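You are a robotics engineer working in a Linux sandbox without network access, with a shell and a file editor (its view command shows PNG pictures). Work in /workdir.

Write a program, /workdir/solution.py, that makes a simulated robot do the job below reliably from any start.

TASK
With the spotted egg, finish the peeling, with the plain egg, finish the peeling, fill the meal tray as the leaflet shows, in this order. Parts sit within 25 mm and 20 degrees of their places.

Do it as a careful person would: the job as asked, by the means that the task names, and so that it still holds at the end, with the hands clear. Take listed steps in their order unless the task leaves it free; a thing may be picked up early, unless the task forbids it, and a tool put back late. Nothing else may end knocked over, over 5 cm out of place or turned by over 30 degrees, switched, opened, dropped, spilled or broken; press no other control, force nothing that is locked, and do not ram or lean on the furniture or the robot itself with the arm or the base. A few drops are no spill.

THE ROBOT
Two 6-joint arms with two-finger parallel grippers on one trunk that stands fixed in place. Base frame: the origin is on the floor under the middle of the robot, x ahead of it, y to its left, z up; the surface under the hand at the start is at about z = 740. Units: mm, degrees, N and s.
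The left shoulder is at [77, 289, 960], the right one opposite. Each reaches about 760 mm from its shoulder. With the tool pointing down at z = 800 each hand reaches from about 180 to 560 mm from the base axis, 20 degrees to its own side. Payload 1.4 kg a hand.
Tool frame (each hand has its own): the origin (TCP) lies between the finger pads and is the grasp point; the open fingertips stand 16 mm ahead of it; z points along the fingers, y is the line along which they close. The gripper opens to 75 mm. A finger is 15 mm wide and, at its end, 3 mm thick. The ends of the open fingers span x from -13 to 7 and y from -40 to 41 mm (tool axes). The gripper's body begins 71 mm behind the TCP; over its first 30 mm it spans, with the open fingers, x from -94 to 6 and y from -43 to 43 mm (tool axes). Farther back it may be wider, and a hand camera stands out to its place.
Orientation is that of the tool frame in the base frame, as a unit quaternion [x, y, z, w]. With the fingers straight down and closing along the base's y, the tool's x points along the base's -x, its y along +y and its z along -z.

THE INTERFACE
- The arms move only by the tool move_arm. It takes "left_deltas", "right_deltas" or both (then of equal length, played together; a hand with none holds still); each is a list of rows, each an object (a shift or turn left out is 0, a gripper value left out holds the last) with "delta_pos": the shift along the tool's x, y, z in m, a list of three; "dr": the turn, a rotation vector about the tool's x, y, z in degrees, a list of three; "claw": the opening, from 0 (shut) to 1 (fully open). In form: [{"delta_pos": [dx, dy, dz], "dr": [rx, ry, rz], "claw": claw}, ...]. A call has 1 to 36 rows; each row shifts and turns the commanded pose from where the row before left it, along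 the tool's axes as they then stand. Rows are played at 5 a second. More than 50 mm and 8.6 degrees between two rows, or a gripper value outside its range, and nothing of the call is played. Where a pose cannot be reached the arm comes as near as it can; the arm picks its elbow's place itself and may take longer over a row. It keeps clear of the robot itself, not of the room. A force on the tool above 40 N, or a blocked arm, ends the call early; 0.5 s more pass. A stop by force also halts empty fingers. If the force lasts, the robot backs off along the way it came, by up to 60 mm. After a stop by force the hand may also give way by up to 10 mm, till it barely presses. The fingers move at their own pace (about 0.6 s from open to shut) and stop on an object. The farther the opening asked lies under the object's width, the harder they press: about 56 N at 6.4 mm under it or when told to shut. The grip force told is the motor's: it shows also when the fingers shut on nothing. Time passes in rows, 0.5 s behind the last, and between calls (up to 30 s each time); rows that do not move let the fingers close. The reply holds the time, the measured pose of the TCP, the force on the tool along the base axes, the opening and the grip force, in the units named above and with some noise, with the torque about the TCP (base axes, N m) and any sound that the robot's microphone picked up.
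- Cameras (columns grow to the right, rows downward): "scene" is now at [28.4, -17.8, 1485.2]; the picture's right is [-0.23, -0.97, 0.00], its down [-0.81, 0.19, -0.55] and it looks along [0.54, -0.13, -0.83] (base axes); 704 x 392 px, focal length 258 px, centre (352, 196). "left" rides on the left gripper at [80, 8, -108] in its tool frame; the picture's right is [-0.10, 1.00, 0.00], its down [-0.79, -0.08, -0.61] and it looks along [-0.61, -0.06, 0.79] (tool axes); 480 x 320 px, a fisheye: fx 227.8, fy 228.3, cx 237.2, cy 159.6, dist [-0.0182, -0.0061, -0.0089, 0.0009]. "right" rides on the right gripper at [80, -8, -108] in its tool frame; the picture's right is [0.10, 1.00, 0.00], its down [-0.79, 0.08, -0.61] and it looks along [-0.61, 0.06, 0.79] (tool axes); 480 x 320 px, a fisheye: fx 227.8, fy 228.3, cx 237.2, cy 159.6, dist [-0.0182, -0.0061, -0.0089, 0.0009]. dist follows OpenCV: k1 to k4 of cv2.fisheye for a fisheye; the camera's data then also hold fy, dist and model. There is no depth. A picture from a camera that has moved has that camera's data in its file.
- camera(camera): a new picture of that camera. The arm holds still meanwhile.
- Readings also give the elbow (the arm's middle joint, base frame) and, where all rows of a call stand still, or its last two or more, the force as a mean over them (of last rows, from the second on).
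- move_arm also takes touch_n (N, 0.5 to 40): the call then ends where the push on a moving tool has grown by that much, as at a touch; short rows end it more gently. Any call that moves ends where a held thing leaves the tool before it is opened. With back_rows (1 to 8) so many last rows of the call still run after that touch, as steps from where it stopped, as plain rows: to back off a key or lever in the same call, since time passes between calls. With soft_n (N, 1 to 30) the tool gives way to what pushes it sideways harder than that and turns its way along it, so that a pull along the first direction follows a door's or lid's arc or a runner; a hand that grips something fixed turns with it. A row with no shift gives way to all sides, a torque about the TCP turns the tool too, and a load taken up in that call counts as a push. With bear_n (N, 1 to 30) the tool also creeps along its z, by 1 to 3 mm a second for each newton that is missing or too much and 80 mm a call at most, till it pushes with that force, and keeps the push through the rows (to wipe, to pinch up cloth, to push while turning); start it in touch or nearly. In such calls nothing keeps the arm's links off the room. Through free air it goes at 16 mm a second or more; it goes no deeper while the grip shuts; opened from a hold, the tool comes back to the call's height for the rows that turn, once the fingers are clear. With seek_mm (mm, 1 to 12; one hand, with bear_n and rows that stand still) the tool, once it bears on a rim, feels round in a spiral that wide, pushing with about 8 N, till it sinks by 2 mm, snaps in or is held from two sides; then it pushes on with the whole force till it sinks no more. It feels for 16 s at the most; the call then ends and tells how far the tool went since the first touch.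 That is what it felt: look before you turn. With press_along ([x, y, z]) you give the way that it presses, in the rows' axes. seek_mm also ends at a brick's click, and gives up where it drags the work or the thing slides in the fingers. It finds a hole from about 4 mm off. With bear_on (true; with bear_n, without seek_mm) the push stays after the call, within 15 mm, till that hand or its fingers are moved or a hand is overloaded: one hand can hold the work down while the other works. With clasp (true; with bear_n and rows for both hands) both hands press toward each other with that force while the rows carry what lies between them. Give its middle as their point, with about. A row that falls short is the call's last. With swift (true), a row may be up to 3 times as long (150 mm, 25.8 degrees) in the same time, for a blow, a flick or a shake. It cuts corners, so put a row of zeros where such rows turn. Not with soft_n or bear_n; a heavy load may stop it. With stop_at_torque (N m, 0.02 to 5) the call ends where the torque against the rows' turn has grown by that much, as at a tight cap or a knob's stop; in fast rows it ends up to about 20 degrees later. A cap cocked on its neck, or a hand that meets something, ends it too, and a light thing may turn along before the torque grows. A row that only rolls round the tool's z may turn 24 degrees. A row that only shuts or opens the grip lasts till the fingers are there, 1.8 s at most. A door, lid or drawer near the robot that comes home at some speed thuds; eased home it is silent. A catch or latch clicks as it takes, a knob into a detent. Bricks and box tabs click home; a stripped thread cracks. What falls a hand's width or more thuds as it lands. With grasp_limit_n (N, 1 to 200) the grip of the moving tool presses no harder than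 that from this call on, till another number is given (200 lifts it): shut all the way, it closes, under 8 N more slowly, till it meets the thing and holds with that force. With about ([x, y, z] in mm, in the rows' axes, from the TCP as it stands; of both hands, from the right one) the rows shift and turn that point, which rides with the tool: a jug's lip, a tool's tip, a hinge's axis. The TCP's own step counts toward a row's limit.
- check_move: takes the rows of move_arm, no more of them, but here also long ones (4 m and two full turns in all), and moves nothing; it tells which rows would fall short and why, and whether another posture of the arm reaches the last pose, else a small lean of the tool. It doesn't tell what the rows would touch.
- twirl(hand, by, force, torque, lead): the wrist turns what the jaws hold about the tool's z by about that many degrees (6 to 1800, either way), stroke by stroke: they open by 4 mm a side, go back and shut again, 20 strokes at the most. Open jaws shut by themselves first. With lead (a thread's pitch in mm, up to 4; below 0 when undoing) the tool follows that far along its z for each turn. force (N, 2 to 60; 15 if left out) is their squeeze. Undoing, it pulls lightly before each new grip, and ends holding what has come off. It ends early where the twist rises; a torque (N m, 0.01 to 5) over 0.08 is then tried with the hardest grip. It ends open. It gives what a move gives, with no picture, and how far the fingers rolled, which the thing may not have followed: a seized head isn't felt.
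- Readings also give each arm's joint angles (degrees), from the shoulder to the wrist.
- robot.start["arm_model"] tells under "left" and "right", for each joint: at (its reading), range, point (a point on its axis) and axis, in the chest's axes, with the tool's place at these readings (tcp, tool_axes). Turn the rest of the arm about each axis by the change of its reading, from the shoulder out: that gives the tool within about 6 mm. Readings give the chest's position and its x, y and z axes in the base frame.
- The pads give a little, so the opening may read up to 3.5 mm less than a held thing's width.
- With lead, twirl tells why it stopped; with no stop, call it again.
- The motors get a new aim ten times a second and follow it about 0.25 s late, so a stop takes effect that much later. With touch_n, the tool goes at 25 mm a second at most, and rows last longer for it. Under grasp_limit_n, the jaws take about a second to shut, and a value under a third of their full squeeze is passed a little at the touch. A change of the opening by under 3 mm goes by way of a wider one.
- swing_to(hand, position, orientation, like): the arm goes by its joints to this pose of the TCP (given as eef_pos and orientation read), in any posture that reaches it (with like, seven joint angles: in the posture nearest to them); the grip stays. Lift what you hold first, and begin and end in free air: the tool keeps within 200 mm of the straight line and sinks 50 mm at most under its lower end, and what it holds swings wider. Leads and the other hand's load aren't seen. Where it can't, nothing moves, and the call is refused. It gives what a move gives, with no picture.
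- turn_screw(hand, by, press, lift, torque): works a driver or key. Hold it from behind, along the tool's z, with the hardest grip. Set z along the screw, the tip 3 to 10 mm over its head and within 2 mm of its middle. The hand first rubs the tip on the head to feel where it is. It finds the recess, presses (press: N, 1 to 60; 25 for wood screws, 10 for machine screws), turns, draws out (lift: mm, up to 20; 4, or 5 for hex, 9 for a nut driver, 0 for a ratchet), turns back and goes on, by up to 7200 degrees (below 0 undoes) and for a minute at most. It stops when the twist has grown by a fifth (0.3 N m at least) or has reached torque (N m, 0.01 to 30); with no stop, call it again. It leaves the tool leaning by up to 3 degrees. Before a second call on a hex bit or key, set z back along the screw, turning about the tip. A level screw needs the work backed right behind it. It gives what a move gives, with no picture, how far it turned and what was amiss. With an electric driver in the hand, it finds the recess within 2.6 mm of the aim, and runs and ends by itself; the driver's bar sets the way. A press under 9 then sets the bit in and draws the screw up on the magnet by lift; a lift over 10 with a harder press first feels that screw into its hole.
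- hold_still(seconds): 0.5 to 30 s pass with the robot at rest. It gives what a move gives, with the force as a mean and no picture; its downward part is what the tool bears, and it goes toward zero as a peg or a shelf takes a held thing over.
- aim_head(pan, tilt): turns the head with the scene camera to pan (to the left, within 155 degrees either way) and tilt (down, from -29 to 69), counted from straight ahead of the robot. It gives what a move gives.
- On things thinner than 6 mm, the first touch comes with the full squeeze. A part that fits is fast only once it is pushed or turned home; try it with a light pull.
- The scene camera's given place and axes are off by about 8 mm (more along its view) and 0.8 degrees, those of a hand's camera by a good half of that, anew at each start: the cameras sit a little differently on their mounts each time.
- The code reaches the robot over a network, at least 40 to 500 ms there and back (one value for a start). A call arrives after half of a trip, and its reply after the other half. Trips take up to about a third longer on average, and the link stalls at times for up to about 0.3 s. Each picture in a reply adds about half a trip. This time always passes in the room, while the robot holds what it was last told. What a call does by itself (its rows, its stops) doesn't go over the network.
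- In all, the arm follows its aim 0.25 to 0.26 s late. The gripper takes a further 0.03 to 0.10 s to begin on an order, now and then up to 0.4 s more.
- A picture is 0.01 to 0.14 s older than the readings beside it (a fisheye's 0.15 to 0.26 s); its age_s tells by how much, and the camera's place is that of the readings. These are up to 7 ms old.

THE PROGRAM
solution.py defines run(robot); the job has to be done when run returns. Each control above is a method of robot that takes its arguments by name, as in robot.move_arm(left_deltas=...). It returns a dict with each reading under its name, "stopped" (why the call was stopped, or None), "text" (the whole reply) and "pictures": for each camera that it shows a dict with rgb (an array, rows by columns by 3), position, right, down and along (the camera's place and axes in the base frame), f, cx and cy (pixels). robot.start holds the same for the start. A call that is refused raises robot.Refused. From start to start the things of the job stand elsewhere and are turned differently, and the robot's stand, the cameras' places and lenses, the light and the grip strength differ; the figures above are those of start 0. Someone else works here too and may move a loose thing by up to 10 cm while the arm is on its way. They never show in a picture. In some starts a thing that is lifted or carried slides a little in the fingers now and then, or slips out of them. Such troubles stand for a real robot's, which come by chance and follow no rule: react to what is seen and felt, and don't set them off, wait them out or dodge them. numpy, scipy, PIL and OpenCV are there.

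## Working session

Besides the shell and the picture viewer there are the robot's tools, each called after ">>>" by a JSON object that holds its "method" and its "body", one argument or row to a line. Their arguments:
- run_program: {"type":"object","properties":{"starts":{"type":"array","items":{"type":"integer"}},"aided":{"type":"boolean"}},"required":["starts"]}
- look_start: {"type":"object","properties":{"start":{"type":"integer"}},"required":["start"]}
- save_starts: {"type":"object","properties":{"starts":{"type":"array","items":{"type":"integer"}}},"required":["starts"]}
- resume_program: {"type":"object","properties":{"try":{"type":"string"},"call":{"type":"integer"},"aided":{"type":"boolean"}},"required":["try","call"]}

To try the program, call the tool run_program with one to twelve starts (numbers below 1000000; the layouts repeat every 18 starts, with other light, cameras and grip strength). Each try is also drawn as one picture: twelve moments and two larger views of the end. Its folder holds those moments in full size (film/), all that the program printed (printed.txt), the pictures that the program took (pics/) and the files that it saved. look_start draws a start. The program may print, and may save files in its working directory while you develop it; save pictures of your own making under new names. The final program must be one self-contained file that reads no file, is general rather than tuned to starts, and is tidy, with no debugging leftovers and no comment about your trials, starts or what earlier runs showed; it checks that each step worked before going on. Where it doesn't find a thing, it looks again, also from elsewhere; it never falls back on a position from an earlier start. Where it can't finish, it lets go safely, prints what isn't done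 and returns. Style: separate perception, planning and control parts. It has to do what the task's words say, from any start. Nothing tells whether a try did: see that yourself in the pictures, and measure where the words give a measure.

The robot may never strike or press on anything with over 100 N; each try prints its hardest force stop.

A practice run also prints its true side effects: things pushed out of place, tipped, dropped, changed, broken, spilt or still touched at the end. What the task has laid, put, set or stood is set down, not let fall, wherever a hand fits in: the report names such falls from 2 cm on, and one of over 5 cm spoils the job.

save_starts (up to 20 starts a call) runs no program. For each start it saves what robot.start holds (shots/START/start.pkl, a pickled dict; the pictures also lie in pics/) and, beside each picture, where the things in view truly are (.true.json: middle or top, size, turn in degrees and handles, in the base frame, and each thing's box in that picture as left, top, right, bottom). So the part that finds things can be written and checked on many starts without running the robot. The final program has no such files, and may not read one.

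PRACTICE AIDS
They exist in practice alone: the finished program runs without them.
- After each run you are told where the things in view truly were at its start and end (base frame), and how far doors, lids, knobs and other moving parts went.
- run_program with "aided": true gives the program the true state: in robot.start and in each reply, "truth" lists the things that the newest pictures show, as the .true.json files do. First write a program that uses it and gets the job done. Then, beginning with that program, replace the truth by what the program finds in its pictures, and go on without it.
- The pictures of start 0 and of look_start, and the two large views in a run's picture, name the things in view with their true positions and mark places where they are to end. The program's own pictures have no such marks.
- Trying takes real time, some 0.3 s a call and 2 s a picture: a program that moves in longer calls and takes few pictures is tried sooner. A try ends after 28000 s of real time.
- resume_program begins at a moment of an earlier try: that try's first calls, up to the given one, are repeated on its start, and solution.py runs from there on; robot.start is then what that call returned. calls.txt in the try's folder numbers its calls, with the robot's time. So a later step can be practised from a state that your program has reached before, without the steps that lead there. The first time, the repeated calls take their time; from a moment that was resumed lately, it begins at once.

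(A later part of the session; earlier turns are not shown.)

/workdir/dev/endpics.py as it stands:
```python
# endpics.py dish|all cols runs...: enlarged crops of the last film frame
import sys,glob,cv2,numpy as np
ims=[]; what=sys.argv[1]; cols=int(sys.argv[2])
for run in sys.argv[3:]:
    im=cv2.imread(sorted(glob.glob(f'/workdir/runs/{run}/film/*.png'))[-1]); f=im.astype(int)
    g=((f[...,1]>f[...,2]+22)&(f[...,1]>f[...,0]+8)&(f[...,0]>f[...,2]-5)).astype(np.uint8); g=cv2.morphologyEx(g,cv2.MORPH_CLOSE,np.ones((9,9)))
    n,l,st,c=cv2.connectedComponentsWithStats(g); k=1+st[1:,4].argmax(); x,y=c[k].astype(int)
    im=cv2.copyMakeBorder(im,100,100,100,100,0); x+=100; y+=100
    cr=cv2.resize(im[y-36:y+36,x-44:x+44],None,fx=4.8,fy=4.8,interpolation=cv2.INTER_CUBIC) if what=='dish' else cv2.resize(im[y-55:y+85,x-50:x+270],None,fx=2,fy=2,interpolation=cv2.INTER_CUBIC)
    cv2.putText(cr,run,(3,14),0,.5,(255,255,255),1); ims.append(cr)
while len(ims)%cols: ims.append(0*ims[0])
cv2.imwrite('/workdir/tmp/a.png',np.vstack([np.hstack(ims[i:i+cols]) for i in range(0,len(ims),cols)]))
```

>>> {"method": "run_program", "body": {
  "starts": [230,231,232,233,234,235,236,237,238,239,240,241]
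}}

```text
start 230: the program ran to its end; ended at 1033 s after 559 calls; force stops 0; side effects: none; picture: runs/053_start230/film.png
truly, at the start (base frame, mm): spotted egg middle [540.0, 220.0, 765.0], turned -16.0 degrees; plain egg middle [535.0, 138.0, 765.0], turned 9.0 degrees; steel meal tray middle [483.0, -99.0, 753.0], turned -84.0 degrees; rice cake roll middle [807.0, -375.0, 758.0], turned -160.0 degrees; rice cake roll middle [602.0, -375.0, 762.0], turned -90.0 degrees; fried tempeh middle [343.0, -325.0, 749.0], turned 175.0 degrees; chilli sauce tub middle [259.0, -341.0, 754.0], turned -94.0 degrees; tangerine middle [457.0, -355.0, 767.0], turned -90.0 degrees; green peeling dish middle [540.0, 180.0, 755.0], turned -90.0 degrees; serving platter middle [565.0, -375.0, 747.0], turned -90.0 degrees
truly, at the end (base frame, mm): spotted egg middle [523.0, 3.0, 766.0], turned 6.0 degrees; plain egg middle [533.0, -48.0, 765.0], turned 0.0 degrees; steel meal tray middle [479.0, -99.0, 753.0], turned -83.0 degrees; rice cake roll middle [401.0, -55.0, 762.0], turned -82.0 degrees; rice cake roll middle [445.0, -48.0, 762.0], turned -80.0 degrees; fried tempeh middle [443.0, -181.0, 753.0], turned 97.0 degrees; chilli sauce tub middle [539.0, -115.0, 758.0], turned 108.0 degrees; tangerine middle [546.0, -189.0, 767.0], turned 9.0 degrees; serving platter middle [565.0, -375.0, 747.0], turned -90.0 degrees
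Setback: the right arm stopped: stopped in row 4 (right hand): the held thing left the tool; the commanded pose is now the measured one
Setback: the tray leaves no way to go on
Both eggs are peeled and the tray is filled.

start 231: the program ran to its end; ended at 857 s after 484 calls; force stops 0; side effects: none; picture: runs/053_start231/film.png
truly, at the start (base frame, mm): spotted egg middle [540.0, 320.0, 765.0], turned -16.0 degrees; plain egg middle [535.0, 238.0, 765.0], turned 9.0 degrees; steel meal tray middle [528.0, 5.0, 753.0], turned -87.0 degrees; rice cake roll middle [688.0, -301.0, 762.0], turned -82.0 degrees; rice cake roll middle [610.0, -277.0, 762.0], turned -89.0 degrees; fried tempeh middle [285.0, -150.0, 749.0], turned -179.0 degrees; chilli sauce tub middle [461.0, -345.0, 758.0], turned 83.0 degrees; tangerine middle [464.0, -259.0, 767.0], turned -89.0 degrees; green peeling dish middle [540.0, 280.0, 755.0], turned -90.0 degrees; serving platter middle [573.0, -278.0, 747.0], turned -89.0 degrees
truly, at the end (base frame, mm): spotted egg middle [582.0, 108.0, 766.0], turned -5.0 degrees; plain egg middle [587.0, 62.0, 766.0], turned -7.0 degrees; steel meal tray middle [531.0, 5.0, 753.0], turned -87.0 degrees; rice cake roll middle [464.0, 58.0, 762.0], turned 93.0 degrees; rice cake roll middle [509.0, 60.0, 762.0], turned -84.0 degrees; fried tempeh middle [489.0, -74.0, 753.0], turned 93.0 degrees; chilli sauce tub middle [584.0, -13.0, 758.0], turned 132.0 degrees; tangerine middle [586.0, -90.0, 767.0], turned 19.0 degrees; green peeling dish middle [538.0, 280.0, 755.0], turned -90.0 degrees; serving platter middle [590.0, -278.0, 747.0], turned -89.0 degrees
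Both eggs are peeled and the tray is filled.

start 232: the program ran to its end; ended at 1007 s after 644 calls; force stops 0; side effects: none; picture: runs/053_start232/film.png
truly, at the start (base frame, mm): spotted egg middle [540.0, 220.0, 765.0], turned -16.0 degrees; plain egg middle [535.0, 138.0, 765.0], turned 9.0 degrees; steel meal tray middle [432.0, -98.0, 753.0], turned -155.0 degrees; rice cake roll middle [670.0, -375.0, 762.0], turned -90.0 degrees; rice cake roll middle [565.0, -328.0, 762.0], turned -50.0 degrees; fried tempeh middle [625.0, -506.0, 749.0], turned 179.0 degrees; chilli sauce tub middle [684.0, -177.0, 754.0], turned -87.0 degrees; tangerine middle [457.0, -355.0, 767.0], turned -90.0 degrees; green peeling dish middle [540.0, 180.0, 755.0], turned -90.0 degrees; serving platter middle [565.0, -375.0, 747.0], turned -90.0 degrees
truly, at the end (base frame, mm): spotted egg middle [541.0, -117.0, 766.0], turned -62.0 degrees; plain egg middle [497.0, -133.0, 765.0], turned -85.0 degrees; steel meal tray middle [433.0, -99.0, 753.0], turned -156.0 degrees; rice cake roll middle [453.0, -19.0, 762.0], turned 22.0 degrees; rice cake roll middle [473.0, -55.0, 762.0], turned 24.0 degrees; fried tempeh middle [345.0, -89.0, 753.0], turned -154.0 degrees; chilli sauce tub middle [439.0, -157.0, 758.0], turned -79.0 degrees; tangerine middle [367.0, -190.0, 767.0], turned -50.0 degrees; serving platter middle [564.0, -374.0, 747.0], turned -90.0 degrees
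Setback: the spotted egg was not between the fingers
Setback: the tray is not where it was expected
Setback: the plain egg was not between the fingers
Setback: the right arm stopped: stopped in row 7 (right hand): the held thing left the tool; the commanded pose is now the measured one
Both eggs are peeled and the tray is filled.

start 233: the program ran to its end; ended at 1371 s after 701 calls; force stops 0; side effects: none; picture: runs/053_start233/film.png
truly, at the start (base frame, mm): spotted egg middle [540.0, 270.0, 765.0], turned -16.0 degrees; plain egg middle [535.0, 188.0, 765.0], turned 9.0 degrees; steel meal tray middle [538.0, -50.0, 753.0], turned -94.0 degrees; rice cake roll middle [514.0, -480.0, 758.0], turned -177.0 degrees; rice cake roll middle [708.0, -41.0, 758.0], turned 82.0 degrees; fried tempeh middle [567.0, -274.0, 753.0], turned -171.0 degrees; chilli sauce tub middle [300.0, -237.0, 754.0], turned -7.0 degrees; tangerine middle [457.0, -305.0, 767.0], turned -90.0 degrees; green peeling dish middle [540.0, 230.0, 755.0], turned -90.0 degrees; serving platter middle [565.0, -325.0, 747.0], turned -90.0 degrees
truly, at the end (base frame, mm): spotted egg middle [578.0, 53.0, 766.0], turned -1.0 degrees; plain egg middle [575.0, -13.0, 765.0], turned -3.0 degrees; steel meal tray middle [513.0, -49.0, 753.0], turned -95.0 degrees; rice cake roll middle [495.0, 3.0, 762.0], turned -96.0 degrees; rice cake roll middle [448.0, 12.0, 762.0], turned 84.0 degrees; fried tempeh middle [459.0, -126.0, 753.0], turned -94.0 degrees; chilli sauce tub middle [567.0, -80.0, 758.0], turned 112.0 degrees; tangerine middle [559.0, -153.0, 767.0], turned 10.0 degrees; serving platter middle [565.0, -325.0, 747.0], turned -90.0 degrees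; green peeling dish middle [536.0, 232.0, 755.0], turned -89.0 degrees
Setback: no room to set the spotted egg down
Setback: a piece of shell came along with the spotted egg
Setback: a piece of shell came along with the plain egg
Both eggs are peeled and the tray is filled.

start 234: the program ran to its end; ended at 960 s after 465 calls; force stops 0; side effects: none; picture: runs/053_start234/film.png
truly, at the start (base frame, mm): spotted egg middle [540.0, 220.0, 765.0], turned -16.0 degrees; plain egg middle [535.0, 138.0, 765.0], turned 9.0 degrees; steel meal tray middle [449.0, -105.0, 753.0], turned 2.0 degrees; rice cake roll middle [680.0, -426.0, 762.0], turned -93.0 degrees; rice cake roll middle [612.0, -422.0, 762.0], turned -93.0 degrees; fried tempeh middle [542.0, -378.0, 753.0], turned -88.0 degrees; chilli sauce tub middle [338.0, -320.0, 754.0], turned 16.0 degrees; tangerine middle [468.0, -394.0, 767.0], turned -93.0 degrees; serving platter middle [575.0, -420.0, 747.0], turned -93.0 degrees; green peeling dish middle [540.0, 180.0, 755.0], turned -90.0 degrees
truly, at the end (base frame, mm): spotted egg middle [342.0, -56.0, 765.0], turned 84.0 degrees; plain egg middle [401.0, -51.0, 765.0], turned 94.0 degrees; steel meal tray middle [449.0, -105.0, 753.0], turned 2.0 degrees; rice cake roll middle [396.0, -175.0, 762.0], turned -178.0 degrees; rice cake roll middle [396.0, -129.0, 762.0], turned -178.0 degrees; fried tempeh middle [529.0, -146.0, 753.0], turned 3.0 degrees; chilli sauce tub middle [469.0, -49.0, 758.0], turned -33.0 degrees; tangerine middle [543.0, -46.0, 767.0], turned -60.0 degrees; serving platter middle [591.0, -424.0, 747.0], turned -93.0 degrees
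Both eggs are peeled and the tray is filled.

start 235: the program ran to its end; ended at 831 s after 520 calls; force stops 0; side effects: none; picture: runs/053_start235/film.png
truly, at the start (base frame, mm): spotted egg middle [540.0, 270.0, 765.0], turned -16.0 degrees; plain egg middle [535.0, 188.0, 765.0], turned 9.0 degrees; steel meal tray middle [435.0, -86.0, 753.0], turned -4.0 degrees; rice cake roll middle [569.0, -483.0, 758.0], turned 22.0 degrees; rice cake roll middle [672.0, -114.0, 758.0], turned 29.0 degrees; fried tempeh middle [586.0, -329.0, 753.0], turned -96.0 degrees; chilli sauce tub middle [525.0, -377.0, 758.0], turned -90.0 degrees; tangerine middle [457.0, -305.0, 767.0], turned -90.0 degrees; green peeling dish middle [540.0, 230.0, 755.0], turned -90.0 degrees; serving platter middle [565.0, -325.0, 747.0], turned -90.0 degrees
truly, at the end (base frame, mm): spotted egg middle [340.0, -22.0, 765.0], turned 86.0 degrees; plain egg middle [397.0, -28.0, 765.0], turned 90.0 degrees; steel meal tray middle [435.0, -86.0, 753.0], turned -4.0 degrees; rice cake roll middle [381.0, -104.0, 762.0], turned -9.0 degrees; rice cake roll middle [374.0, -149.0, 762.0], turned -4.0 degrees; fried tempeh middle [511.0, -136.0, 753.0], turned 176.0 degrees; chilli sauce tub middle [460.0, -32.0, 758.0], turned -36.0 degrees; tangerine middle [532.0, -36.0, 767.0], turned -81.0 degrees; serving platter middle [565.0, -325.0, 747.0], turned -90.0 degrees; green peeling dish middle [534.0, 233.0, 755.0], turned -90.0 degrees
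Both eggs are peeled and the tray is filled.

start 236: the program ran to its end; ended at 779 s after 470 calls; force stops 0; side effects: none; picture: runs/053_start236/film.png
truly, at the start (base frame, mm): spotted egg middle [540.0, 320.0, 765.0], turned -16.0 degrees; plain egg middle [535.0, 238.0, 765.0], turned 9.0 degrees; steel meal tray middle [553.0, -19.0, 753.0], turned 176.0 degrees; rice cake roll middle [648.0, -252.0, 762.0], turned 73.0 degrees; rice cake roll middle [499.0, -442.0, 758.0], turned 176.0 degrees; fried tempeh middle [357.0, -196.0, 749.0], turned 144.0 degrees; chilli sauce tub middle [749.0, -306.0, 754.0], turned 28.0 degrees; tangerine middle [457.0, -255.0, 767.0], turned -90.0 degrees; green peeling dish middle [540.0, 280.0, 755.0], turned -90.0 degrees; serving platter middle [565.0, -275.0, 747.0], turned -90.0 degrees
truly, at the end (base frame, mm): spotted egg middle [654.0, -82.0, 766.0], turned -91.0 degrees; plain egg middle [594.0, -84.0, 766.0], turned -97.0 degrees; steel meal tray middle [553.0, -20.0, 753.0], turned 176.0 degrees; rice cake roll middle [610.0, 51.0, 762.0], turned -4.0 degrees; rice cake roll middle [609.0, 3.0, 762.0], turned 176.0 degrees; fried tempeh middle [473.0, 31.0, 753.0], turned 176.0 degrees; chilli sauce tub middle [524.0, -72.0, 758.0], turned 25.0 degrees; tangerine middle [451.0, -67.0, 767.0], turned -48.0 degrees; green peeling dish middle [539.0, 281.0, 755.0], turned -91.0 degrees; serving platter middle [565.0, -275.0, 747.0], turned -90.0 degrees
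Both eggs are peeled and the tray is filled.

start 237: the program ran to its end; ended at 723 s after 446 calls; force stops 0; side effects: none; picture: runs/053_start237/film.png
truly, at the start (base frame, mm): spotted egg middle [540.0, 320.0, 765.0], turned -16.0 degrees; plain egg middle [535.0, 238.0, 765.0], turned 9.0 degrees; steel meal tray middle [446.0, -9.0, 753.0], turned -171.0 degrees; rice cake roll middle [674.0, -292.0, 762.0], turned -92.0 degrees; rice cake roll middle [574.0, -303.0, 762.0], turned -102.0 degrees; fried tempeh middle [366.0, -244.0, 749.0], turned 131.0 degrees; chilli sauce tub middle [499.0, -360.0, 758.0], turned -86.0 degrees; tangerine middle [461.0, -266.0, 767.0], turned -92.0 degrees; green peeling dish middle [540.0, 280.0, 755.0], turned -90.0 degrees; serving platter middle [569.0, -289.0, 747.0], turned -92.0 degrees
truly, at the end (base frame, mm): spotted egg middle [555.0, -50.0, 765.0], turned -78.0 degrees; plain egg middle [508.0, -63.0, 766.0], turned -79.0 degrees; steel meal tray middle [446.0, -11.0, 753.0], turned -171.0 degrees; rice cake roll middle [490.0, 64.0, 762.0], turned -172.0 degrees; rice cake roll middle [496.0, 22.0, 762.0], turned -170.0 degrees; fried tempeh middle [358.0, 21.0, 753.0], turned -170.0 degrees; chilli sauce tub middle [431.0, -69.0, 758.0], turned 15.0 degrees; tangerine middle [357.0, -83.0, 767.0], turned -114.0 degrees; green peeling dish middle [537.0, 280.0, 755.0], turned -91.0 degrees; serving platter middle [569.0, -289.0, 747.0], turned -92.0 degrees
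Both eggs are peeled and the tray is filled.

start 238: the program ran to its end; ended at 878 s after 506 calls; force stops 0; side effects: none; picture: runs/053_start238/film.png
truly, at the start (base frame, mm): spotted egg middle [540.0, 320.0, 765.0], turned -16.0 degrees; plain egg middle [535.0, 238.0, 765.0], turned 9.0 degrees; steel meal tray middle [570.0, -22.0, 753.0], turned 7.0 degrees; rice cake roll middle [670.0, -275.0, 762.0], turned -90.0 degrees; rice cake roll middle [344.0, -167.0, 758.0], turned 56.0 degrees; fried tempeh middle [530.0, -235.0, 753.0], turned -85.0 degrees; chilli sauce tub middle [585.0, -407.0, 754.0], turned 100.0 degrees; tangerine middle [457.0, -255.0, 767.0], turned -90.0 degrees; green peeling dish middle [540.0, 280.0, 755.0], turned -90.0 degrees; serving platter middle [565.0, -275.0, 747.0], turned -90.0 degrees
truly, at the end (base frame, mm): spotted egg middle [459.0, 19.0, 765.0], turned 100.0 degrees; plain egg middle [515.0, 29.0, 766.0], turned 91.0 degrees; steel meal tray middle [570.0, -22.0, 753.0], turned 7.0 degrees; rice cake roll middle [523.0, -97.0, 762.0], turned -173.0 degrees; rice cake roll middle [517.0, -50.0, 762.0], turned 7.0 degrees; fried tempeh middle [650.0, -58.0, 753.0], turned -173.0 degrees; chilli sauce tub middle [584.0, 40.0, 758.0], turned -163.0 degrees; tangerine middle [659.0, 48.0, 767.0], turned -67.0 degrees; green peeling dish middle [538.0, 280.0, 755.0], turned -90.0 degrees; serving platter middle [584.0, -276.0, 747.0], turned -90.0 degrees
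Setback: the plain egg was not between the fingers
Both eggs are peeled and the tray is filled.

start 239: the program ran to its end; ended at 772 s after 454 calls; force stops 0; side effects: none; picture: runs/053_start239/film.png
truly, at the start (base frame, mm): spotted egg middle [540.0, 320.0, 765.0], turned -16.0 degrees; plain egg middle [535.0, 238.0, 765.0], turned 9.0 degrees; steel meal tray middle [398.0, 7.0, 753.0], turned -82.0 degrees; rice cake roll middle [670.0, -275.0, 762.0], turned -90.0 degrees; rice cake roll middle [602.0, -275.0, 762.0], turned -90.0 degrees; fried tempeh middle [377.0, -289.0, 749.0], turned -62.0 degrees; chilli sauce tub middle [512.0, -445.0, 754.0], turned 12.0 degrees; tangerine middle [457.0, -255.0, 767.0], turned -90.0 degrees; green peeling dish middle [540.0, 280.0, 755.0], turned -90.0 degrees; serving platter middle [565.0, -275.0, 747.0], turned -90.0 degrees
truly, at the end (base frame, mm): spotted egg middle [438.0, 113.0, 765.0], turned -1.0 degrees; plain egg middle [446.0, 59.0, 765.0], turned 1.0 degrees; steel meal tray middle [399.0, 7.0, 753.0], turned -82.0 degrees; rice cake roll middle [328.0, 55.0, 762.0], turned -83.0 degrees; rice cake roll middle [372.0, 59.0, 762.0], turned -80.0 degrees; fried tempeh middle [365.0, -80.0, 753.0], turned 98.0 degrees; chilli sauce tub middle [457.0, -8.0, 758.0], turned -174.0 degrees; tangerine middle [467.0, -83.0, 767.0], turned -7.0 degrees; green peeling dish middle [541.0, 280.0, 755.0], turned -90.0 degrees; serving platter middle [583.0, -275.0, 747.0], turned -90.0 degrees
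Both eggs are peeled and the tray is filled.

start 240: the program ran to its end; ended at 919 s after 502 calls; force stops 0; side effects: none; picture: runs/053_start240/film.png
truly, at the start (base frame, mm): spotted egg middle [540.0, 370.0, 765.0], turned -16.0 degrees; plain egg middle [535.0, 288.0, 765.0], turned 9.0 degrees; steel meal tray middle [546.0, 57.0, 753.0], turned 16.0 degrees; rice cake roll middle [697.0, -243.0, 762.0], turned 86.0 degrees; rice cake roll middle [323.0, -267.0, 758.0], turned 111.0 degrees; fried tempeh middle [541.0, -186.0, 753.0], turned -86.0 degrees; chilli sauce tub middle [585.0, -304.0, 758.0], turned 37.0 degrees; tangerine middle [467.0, -205.0, 767.0], turned -91.0 degrees; green peeling dish middle [540.0, 330.0, 755.0], turned -90.0 degrees; serving platter middle [575.0, -227.0, 747.0], turned -91.0 degrees
truly, at the end (base frame, mm): spotted egg middle [429.0, 82.0, 765.0], turned 102.0 degrees; plain egg middle [481.0, 95.0, 765.0], turned 99.0 degrees; steel meal tray middle [546.0, 57.0, 753.0], turned 16.0 degrees; rice cake roll middle [509.0, -25.0, 762.0], turned 16.0 degrees; rice cake roll middle [500.0, 21.0, 762.0], turned -168.0 degrees; fried tempeh middle [624.0, 28.0, 753.0], turned -163.0 degrees; chilli sauce tub middle [549.0, 115.0, 758.0], turned 141.0 degrees; tangerine middle [626.0, 139.0, 767.0], turned -89.0 degrees; green peeling dish middle [540.0, 329.0, 755.0], turned -90.0 degrees
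Setback: a piece of shell came along with the plain egg
Setback: the tub is not where it was expected
Both eggs are peeled and the tray is filled.

start 241: the program ran to its end; ended at 1053 s after 525 calls; force stops 0; side effects: none; picture: runs/053_start241/film.png
truly, at the start (base frame, mm): spotted egg middle [540.0, 270.0, 765.0], turned -16.0 degrees; plain egg middle [535.0, 188.0, 765.0], turned 9.0 degrees; steel meal tray middle [410.0, -65.0, 753.0], turned 175.0 degrees; rice cake roll middle [676.0, -34.0, 758.0], turned -66.0 degrees; rice cake roll middle [310.0, -277.0, 758.0], turned 102.0 degrees; fried tempeh middle [535.0, -330.0, 753.0], turned 98.0 degrees; chilli sauce tub middle [649.0, -165.0, 754.0], turned 160.0 degrees; tangerine middle [457.0, -305.0, 767.0], turned -90.0 degrees; green peeling dish middle [540.0, 230.0, 755.0], turned -90.0 degrees; serving platter middle [565.0, -325.0, 747.0], turned -90.0 degrees
truly, at the end (base frame, mm): spotted egg middle [505.0, -134.0, 765.0], turned -92.0 degrees; plain egg middle [460.0, -133.0, 765.0], turned -95.0 degrees; steel meal tray middle [412.0, -68.0, 753.0], turned 174.0 degrees; rice cake roll middle [469.0, -5.0, 762.0], turned -6.0 degrees; rice cake roll middle [466.0, -51.0, 762.0], turned -2.0 degrees; fried tempeh middle [338.0, -13.0, 753.0], turned -4.0 degrees; chilli sauce tub middle [381.0, -122.0, 758.0], turned 142.0 degrees; tangerine middle [307.0, -113.0, 767.0], turned -81.0 degrees; serving platter middle [565.0, -325.0, 747.0], turned -90.0 degrees; green peeling dish middle [546.0, 224.0, 755.0], turned -90.0 degrees
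Both eggs are peeled and the tray is filled.
```

```bash
cd /workdir; cat dev/ends.py; python dev/ends.py <<EOF
230 479 -99 -83 523 3 6 533 -48 0 401 -55 -82 445 -48 -80 443 -181 97 539 -115 546 -189
231 531 5 -87 582 108 -5 587 62 -7 464 58 93 509 60 -84 489 -74 93 584 -13 586 -90
232 433 -99 -156 541 -117 -62 497 -133 -85 453 -19 22 473 -55 24 345 -89 -154 439 -157 367 -190
233 513 -49 -95 578 53 -1 575 -13 -3 495 3 -96 448 12 84 459 -126 -94 567 -80 559 -153
234 449 -105 2 342 -56 84 401 -51 94 396 -175 -178 396 -129 -178 529 -146 3 469 -49 543 -46
235 435 -86 -4 340 -22 86 397 -28 90 381 -104 -9 374 -149 -4 511 -136 176 460 -32 532 -36
236 553 -20 176 654 -82 -91 594 -84 -97 610 51 -4 609 3 176 473 31 176 524 -72 451 -67
237 446 -11 -171 555 -50 -78 508 -63 -79 490 64 -172 496 22 -170 358 21 -170 431 -69 357 -83
238 570 -22 7 459 19 100 515 29 91 523 -97 -173 517 -50 7 650 -58 -173 584 40 659 48
239 399 7 -82 438 113 -1 446 59 1 328 55 -83 372 59 -80 365 -80 98 457 -8 467 -83
240 546 57 16 429 82 102 481 95 99 509 -25 16 500 21 -168 624 28 -163 549 115 626 139
241 412 -68 174 505 -134 -92 460 -133 -95 469 -5 -6 466 -51 -2 338 -13 -4 381 -122 307 -113
EOF
python dev/endpics.py dish 4 $(ls runs | grep ^053)
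```

```text
# ends.py < lines "start  tray x y yaw  spot x y yaw  plain x y yaw  roll x y yaw  roll x y yaw  tempeh x y yaw  tub x y  tangerine x y"
import sys,numpy as np
P=[(-98,55.7,90),(-48.8,55.7,90),(-54.4,-22.7,0),(-54.4,-68.7,0),(78.8,-45.7,0),(22.5,55.7,0),(95.8,55.7,0)]
for l in sys.stdin:
    v=[float(x) for x in l.split()]
    if not v: continue
    s,(tx,ty,ta)=v[0],v[1:4]; v=v[4:19]+[v[19],v[20],ta,v[21],v[22],ta]; c,n=np.cos(np.radians(ta)),np.sin(np.radians(ta))
    L=[((x-tx)*c+(y-ty)*n,-(x-tx)*n+(y-ty)*c,a-ta) for x,y,a in np.reshape(v,(7,3))]
    L[2:4]=sorted(L[2:4],key=lambda p:-p[1])
    e=[(np.hypot(p[0]-q[0],p[1]-q[1]),abs((p[2]-q[2]+90)%180-90)) for p,q in zip(L,P)]
    print(int(s),' | '.join('%2.0f;%2.0f'%x for x in e),'  worst %.0f mm %.0f deg'%tuple(np.max(e,0)))
230  2; 1 |  6; 7 |  5; 3 |  4; 1 |  2; 0 |  2; 0 |  2; 0   worst 6 mm 7 deg
231  2; 8 |  6;10 |  4; 3 |  5; 0 |  2; 0 |  4; 0 |  6; 0   worst 6 mm 10 deg
232  8; 4 |  4;19 |  1; 0 |  5; 2 |  3; 2 |  4; 0 |  2; 0   worst 8 mm 19 deg
233  9; 4 |  8; 2 |  4; 1 |  2; 1 |  3; 1 |  4; 0 |  4; 0   worst 9 mm 4 deg
234  8; 8 |  3; 2 |  1; 0 |  1; 0 |  2; 1 |  1; 0 |  0; 0   worst 8 mm 8 deg
235  2; 0 |  7; 4 |  2; 5 |  3; 0 |  1; 0 |  1; 0 |  3; 0   worst 7 mm 5 deg
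236  7; 3 |  6; 3 |  4; 0 |  7; 0 |  5; 0 |  3; 0 |  3; 0   worst 7 mm 3 deg
237  4; 3 |  7; 2 |  2; 1 |  2; 1 |  3; 1 |  2; 0 |  4; 0   worst 7 mm 3 deg
238  7; 3 |  2; 6 |  2; 0 |  1; 0 |  4; 0 |  4; 0 |  3; 0   worst 7 mm 6 deg
239  3; 9 |  4; 7 |  3; 2 |  6; 1 |  3; 0 |  1; 0 |  3; 0   worst 6 mm 9 deg
240  8; 4 |  3; 7 |  1; 4 |  4; 0 | 12; 1 |  4; 0 |  4; 0   worst 12 mm 7 deg
241  1; 4 |  7; 1 |  2; 4 |  4; 0 |  1; 2 |  3; 0 |  4; 0   worst 7 mm 4 deg
```

View /workdir/tmp/a.png

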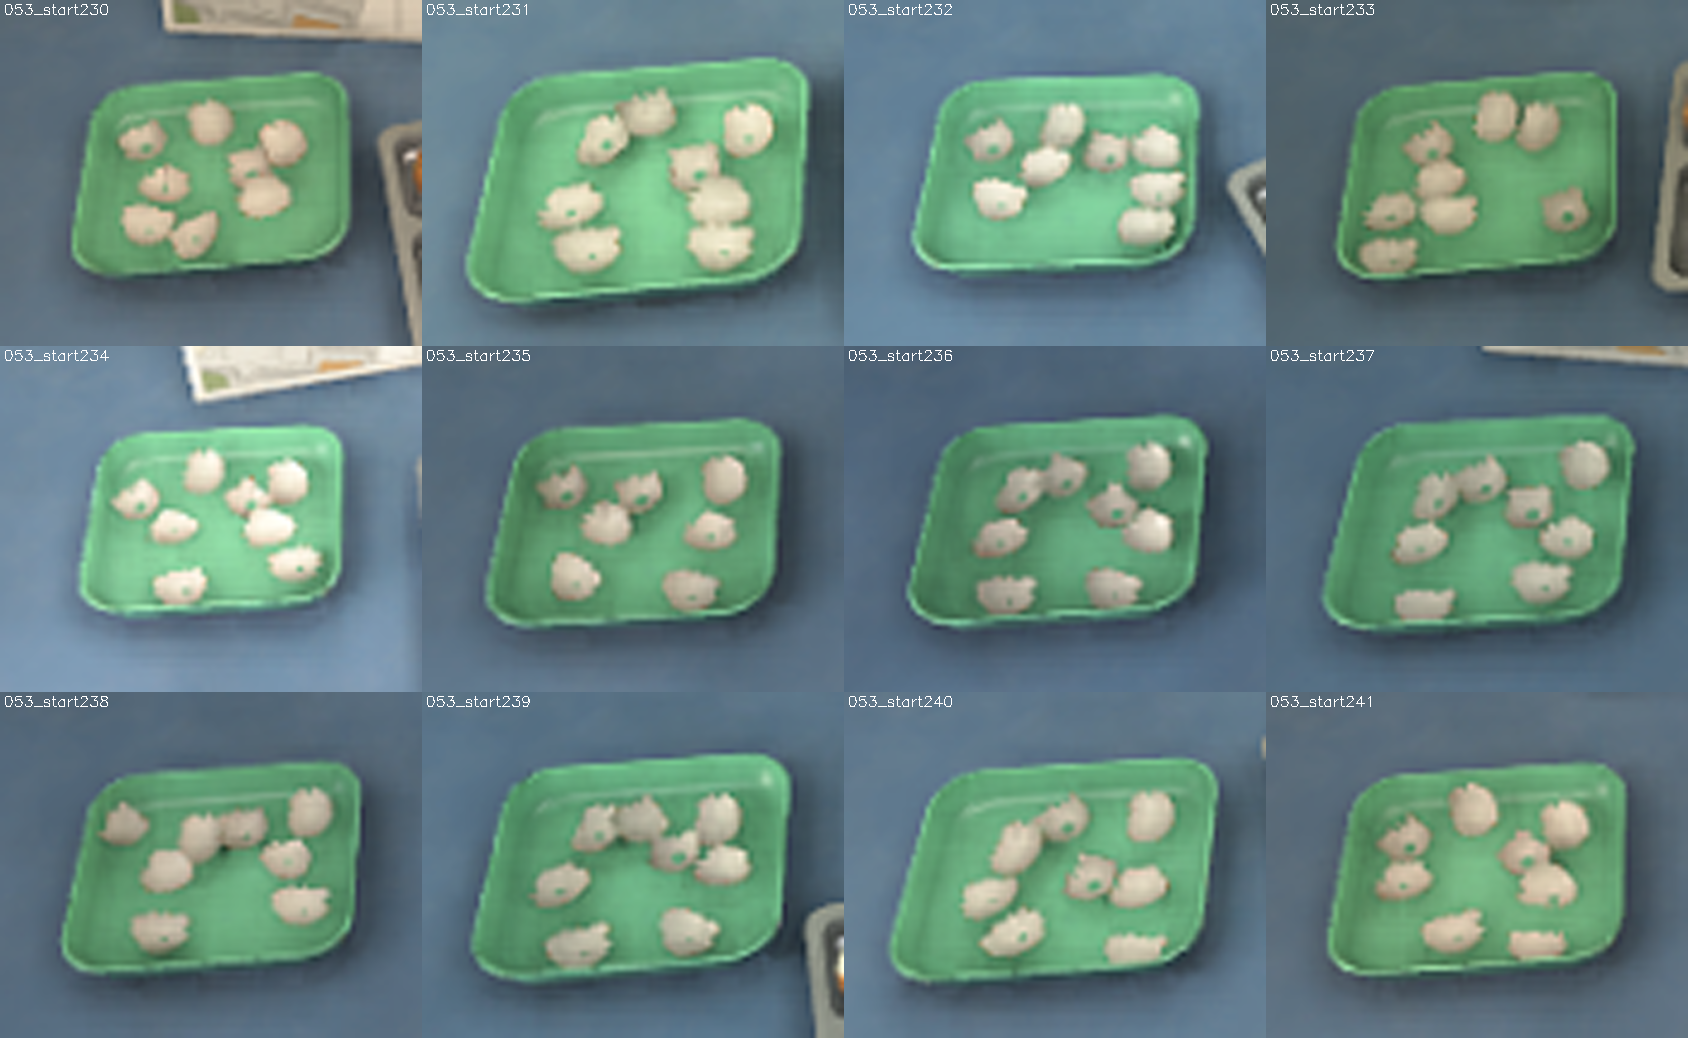

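```bash
cd /workdir; python dev/endpics.py all 4 $(ls runs | grep ^053); cp tmp/a.png tmp/b.png; cat dev/pics.py; for s in 230 232 233 240; do ls runs/053_start$s/pics | grep png | wc -l; done
```

```text
# pics.py RUN FROMCALL TOCALL cols scale [step]: the program's own pictures
import sys,glob,cv2,json,os,numpy as np
run,a,b,cols,sc=sys.argv[1],int(sys.argv[2]),int(sys.argv[3]),int(sys.argv[4]),float(sys.argv[5]); st=int(sys.argv[6]) if len(sys.argv)>6 else 1
fs=sorted([f for f in glob.glob(f'/workdir/runs/{run}/pics/*.png') if a<=int(os.path.basename(f).split('_')[0])<=b],key=lambda f:int(os.path.basename(f).split('_')[0]))[::st]
ims=[]
for f in fs:
    im=cv2.resize(cv2.imread(f),(int(480*sc),int(320*sc)),interpolation=cv2.INTER_AREA); j=json.load(open(f[:-3]+'json'))
    cv2.putText(im,os.path.basename(f)[:-4]+' '+str(np.round(j['position']).astype(int).tolist()),(3,12),0,.4,(0,255,255),1); ims.append(im)
while len(ims)%cols: ims.append(0*ims[0])
cv2.imwrite('/workdir/tmp/a.png',np.vstack([np.hstack(ims[i:i+cols]) for i in range(0,len(ims),cols)])); print(len(fs))
96
101
117
84
```

View /workdir/tmp/b.png

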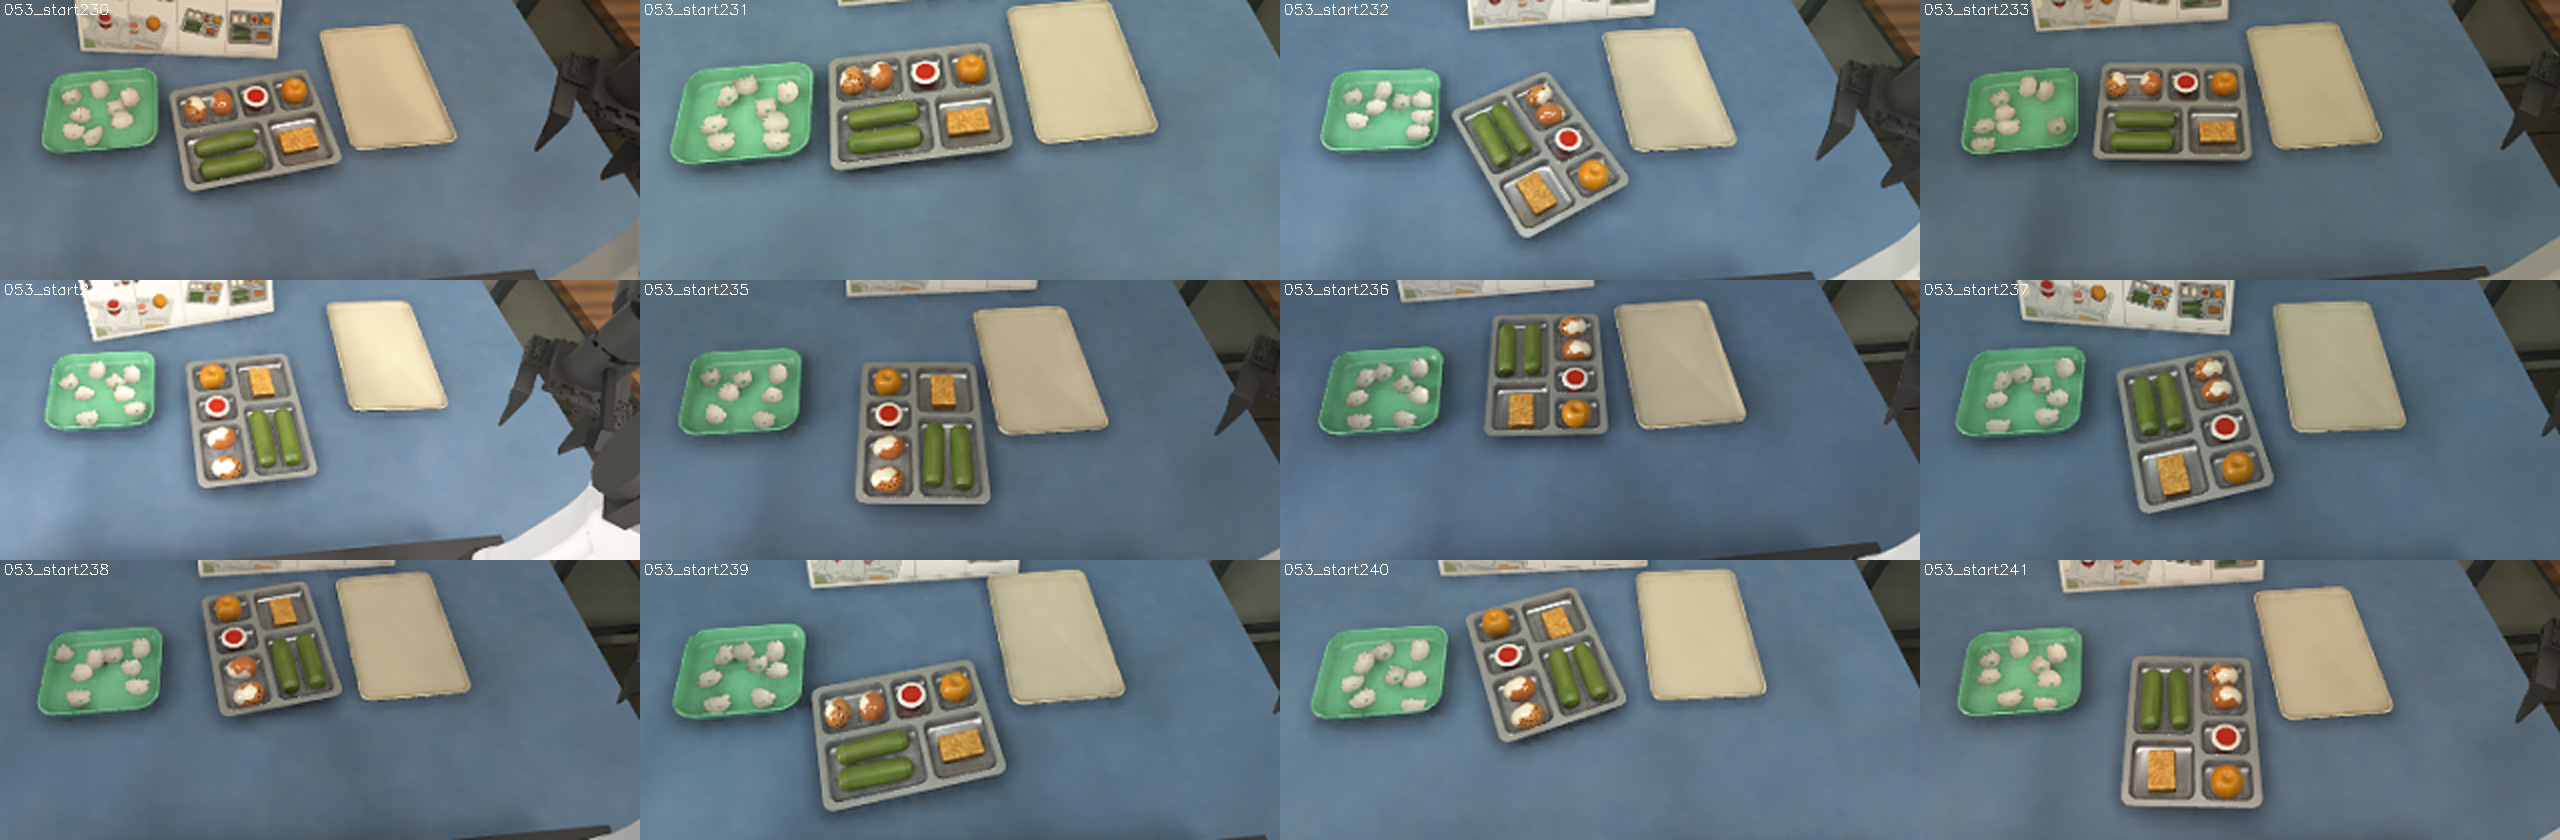

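```bash
cd /workdir; python dev/pics.py 053_start232 30 65 6 0.62; cp tmp/a.png tmp/b.png; python dev/pics.py 053_start232 66 101 6 0.62
```

```text
3
5
```

View /workdir/tmp/b.png

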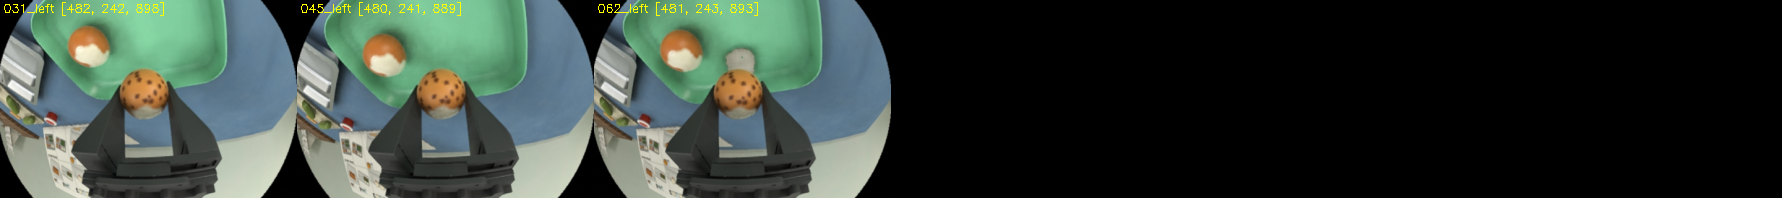

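View /workdir/tmp/a.png

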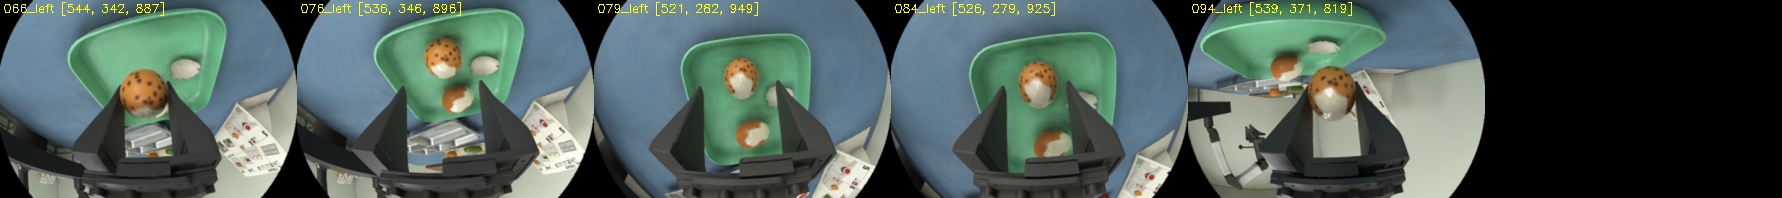

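```bash
cd /workdir; python dev/pics.py 053_start232 270 480 6 0.62; cp tmp/a.png tmp/b.png; python dev/pics.py 053_start232 590 700 4 0.9
```

```text
29
20
```

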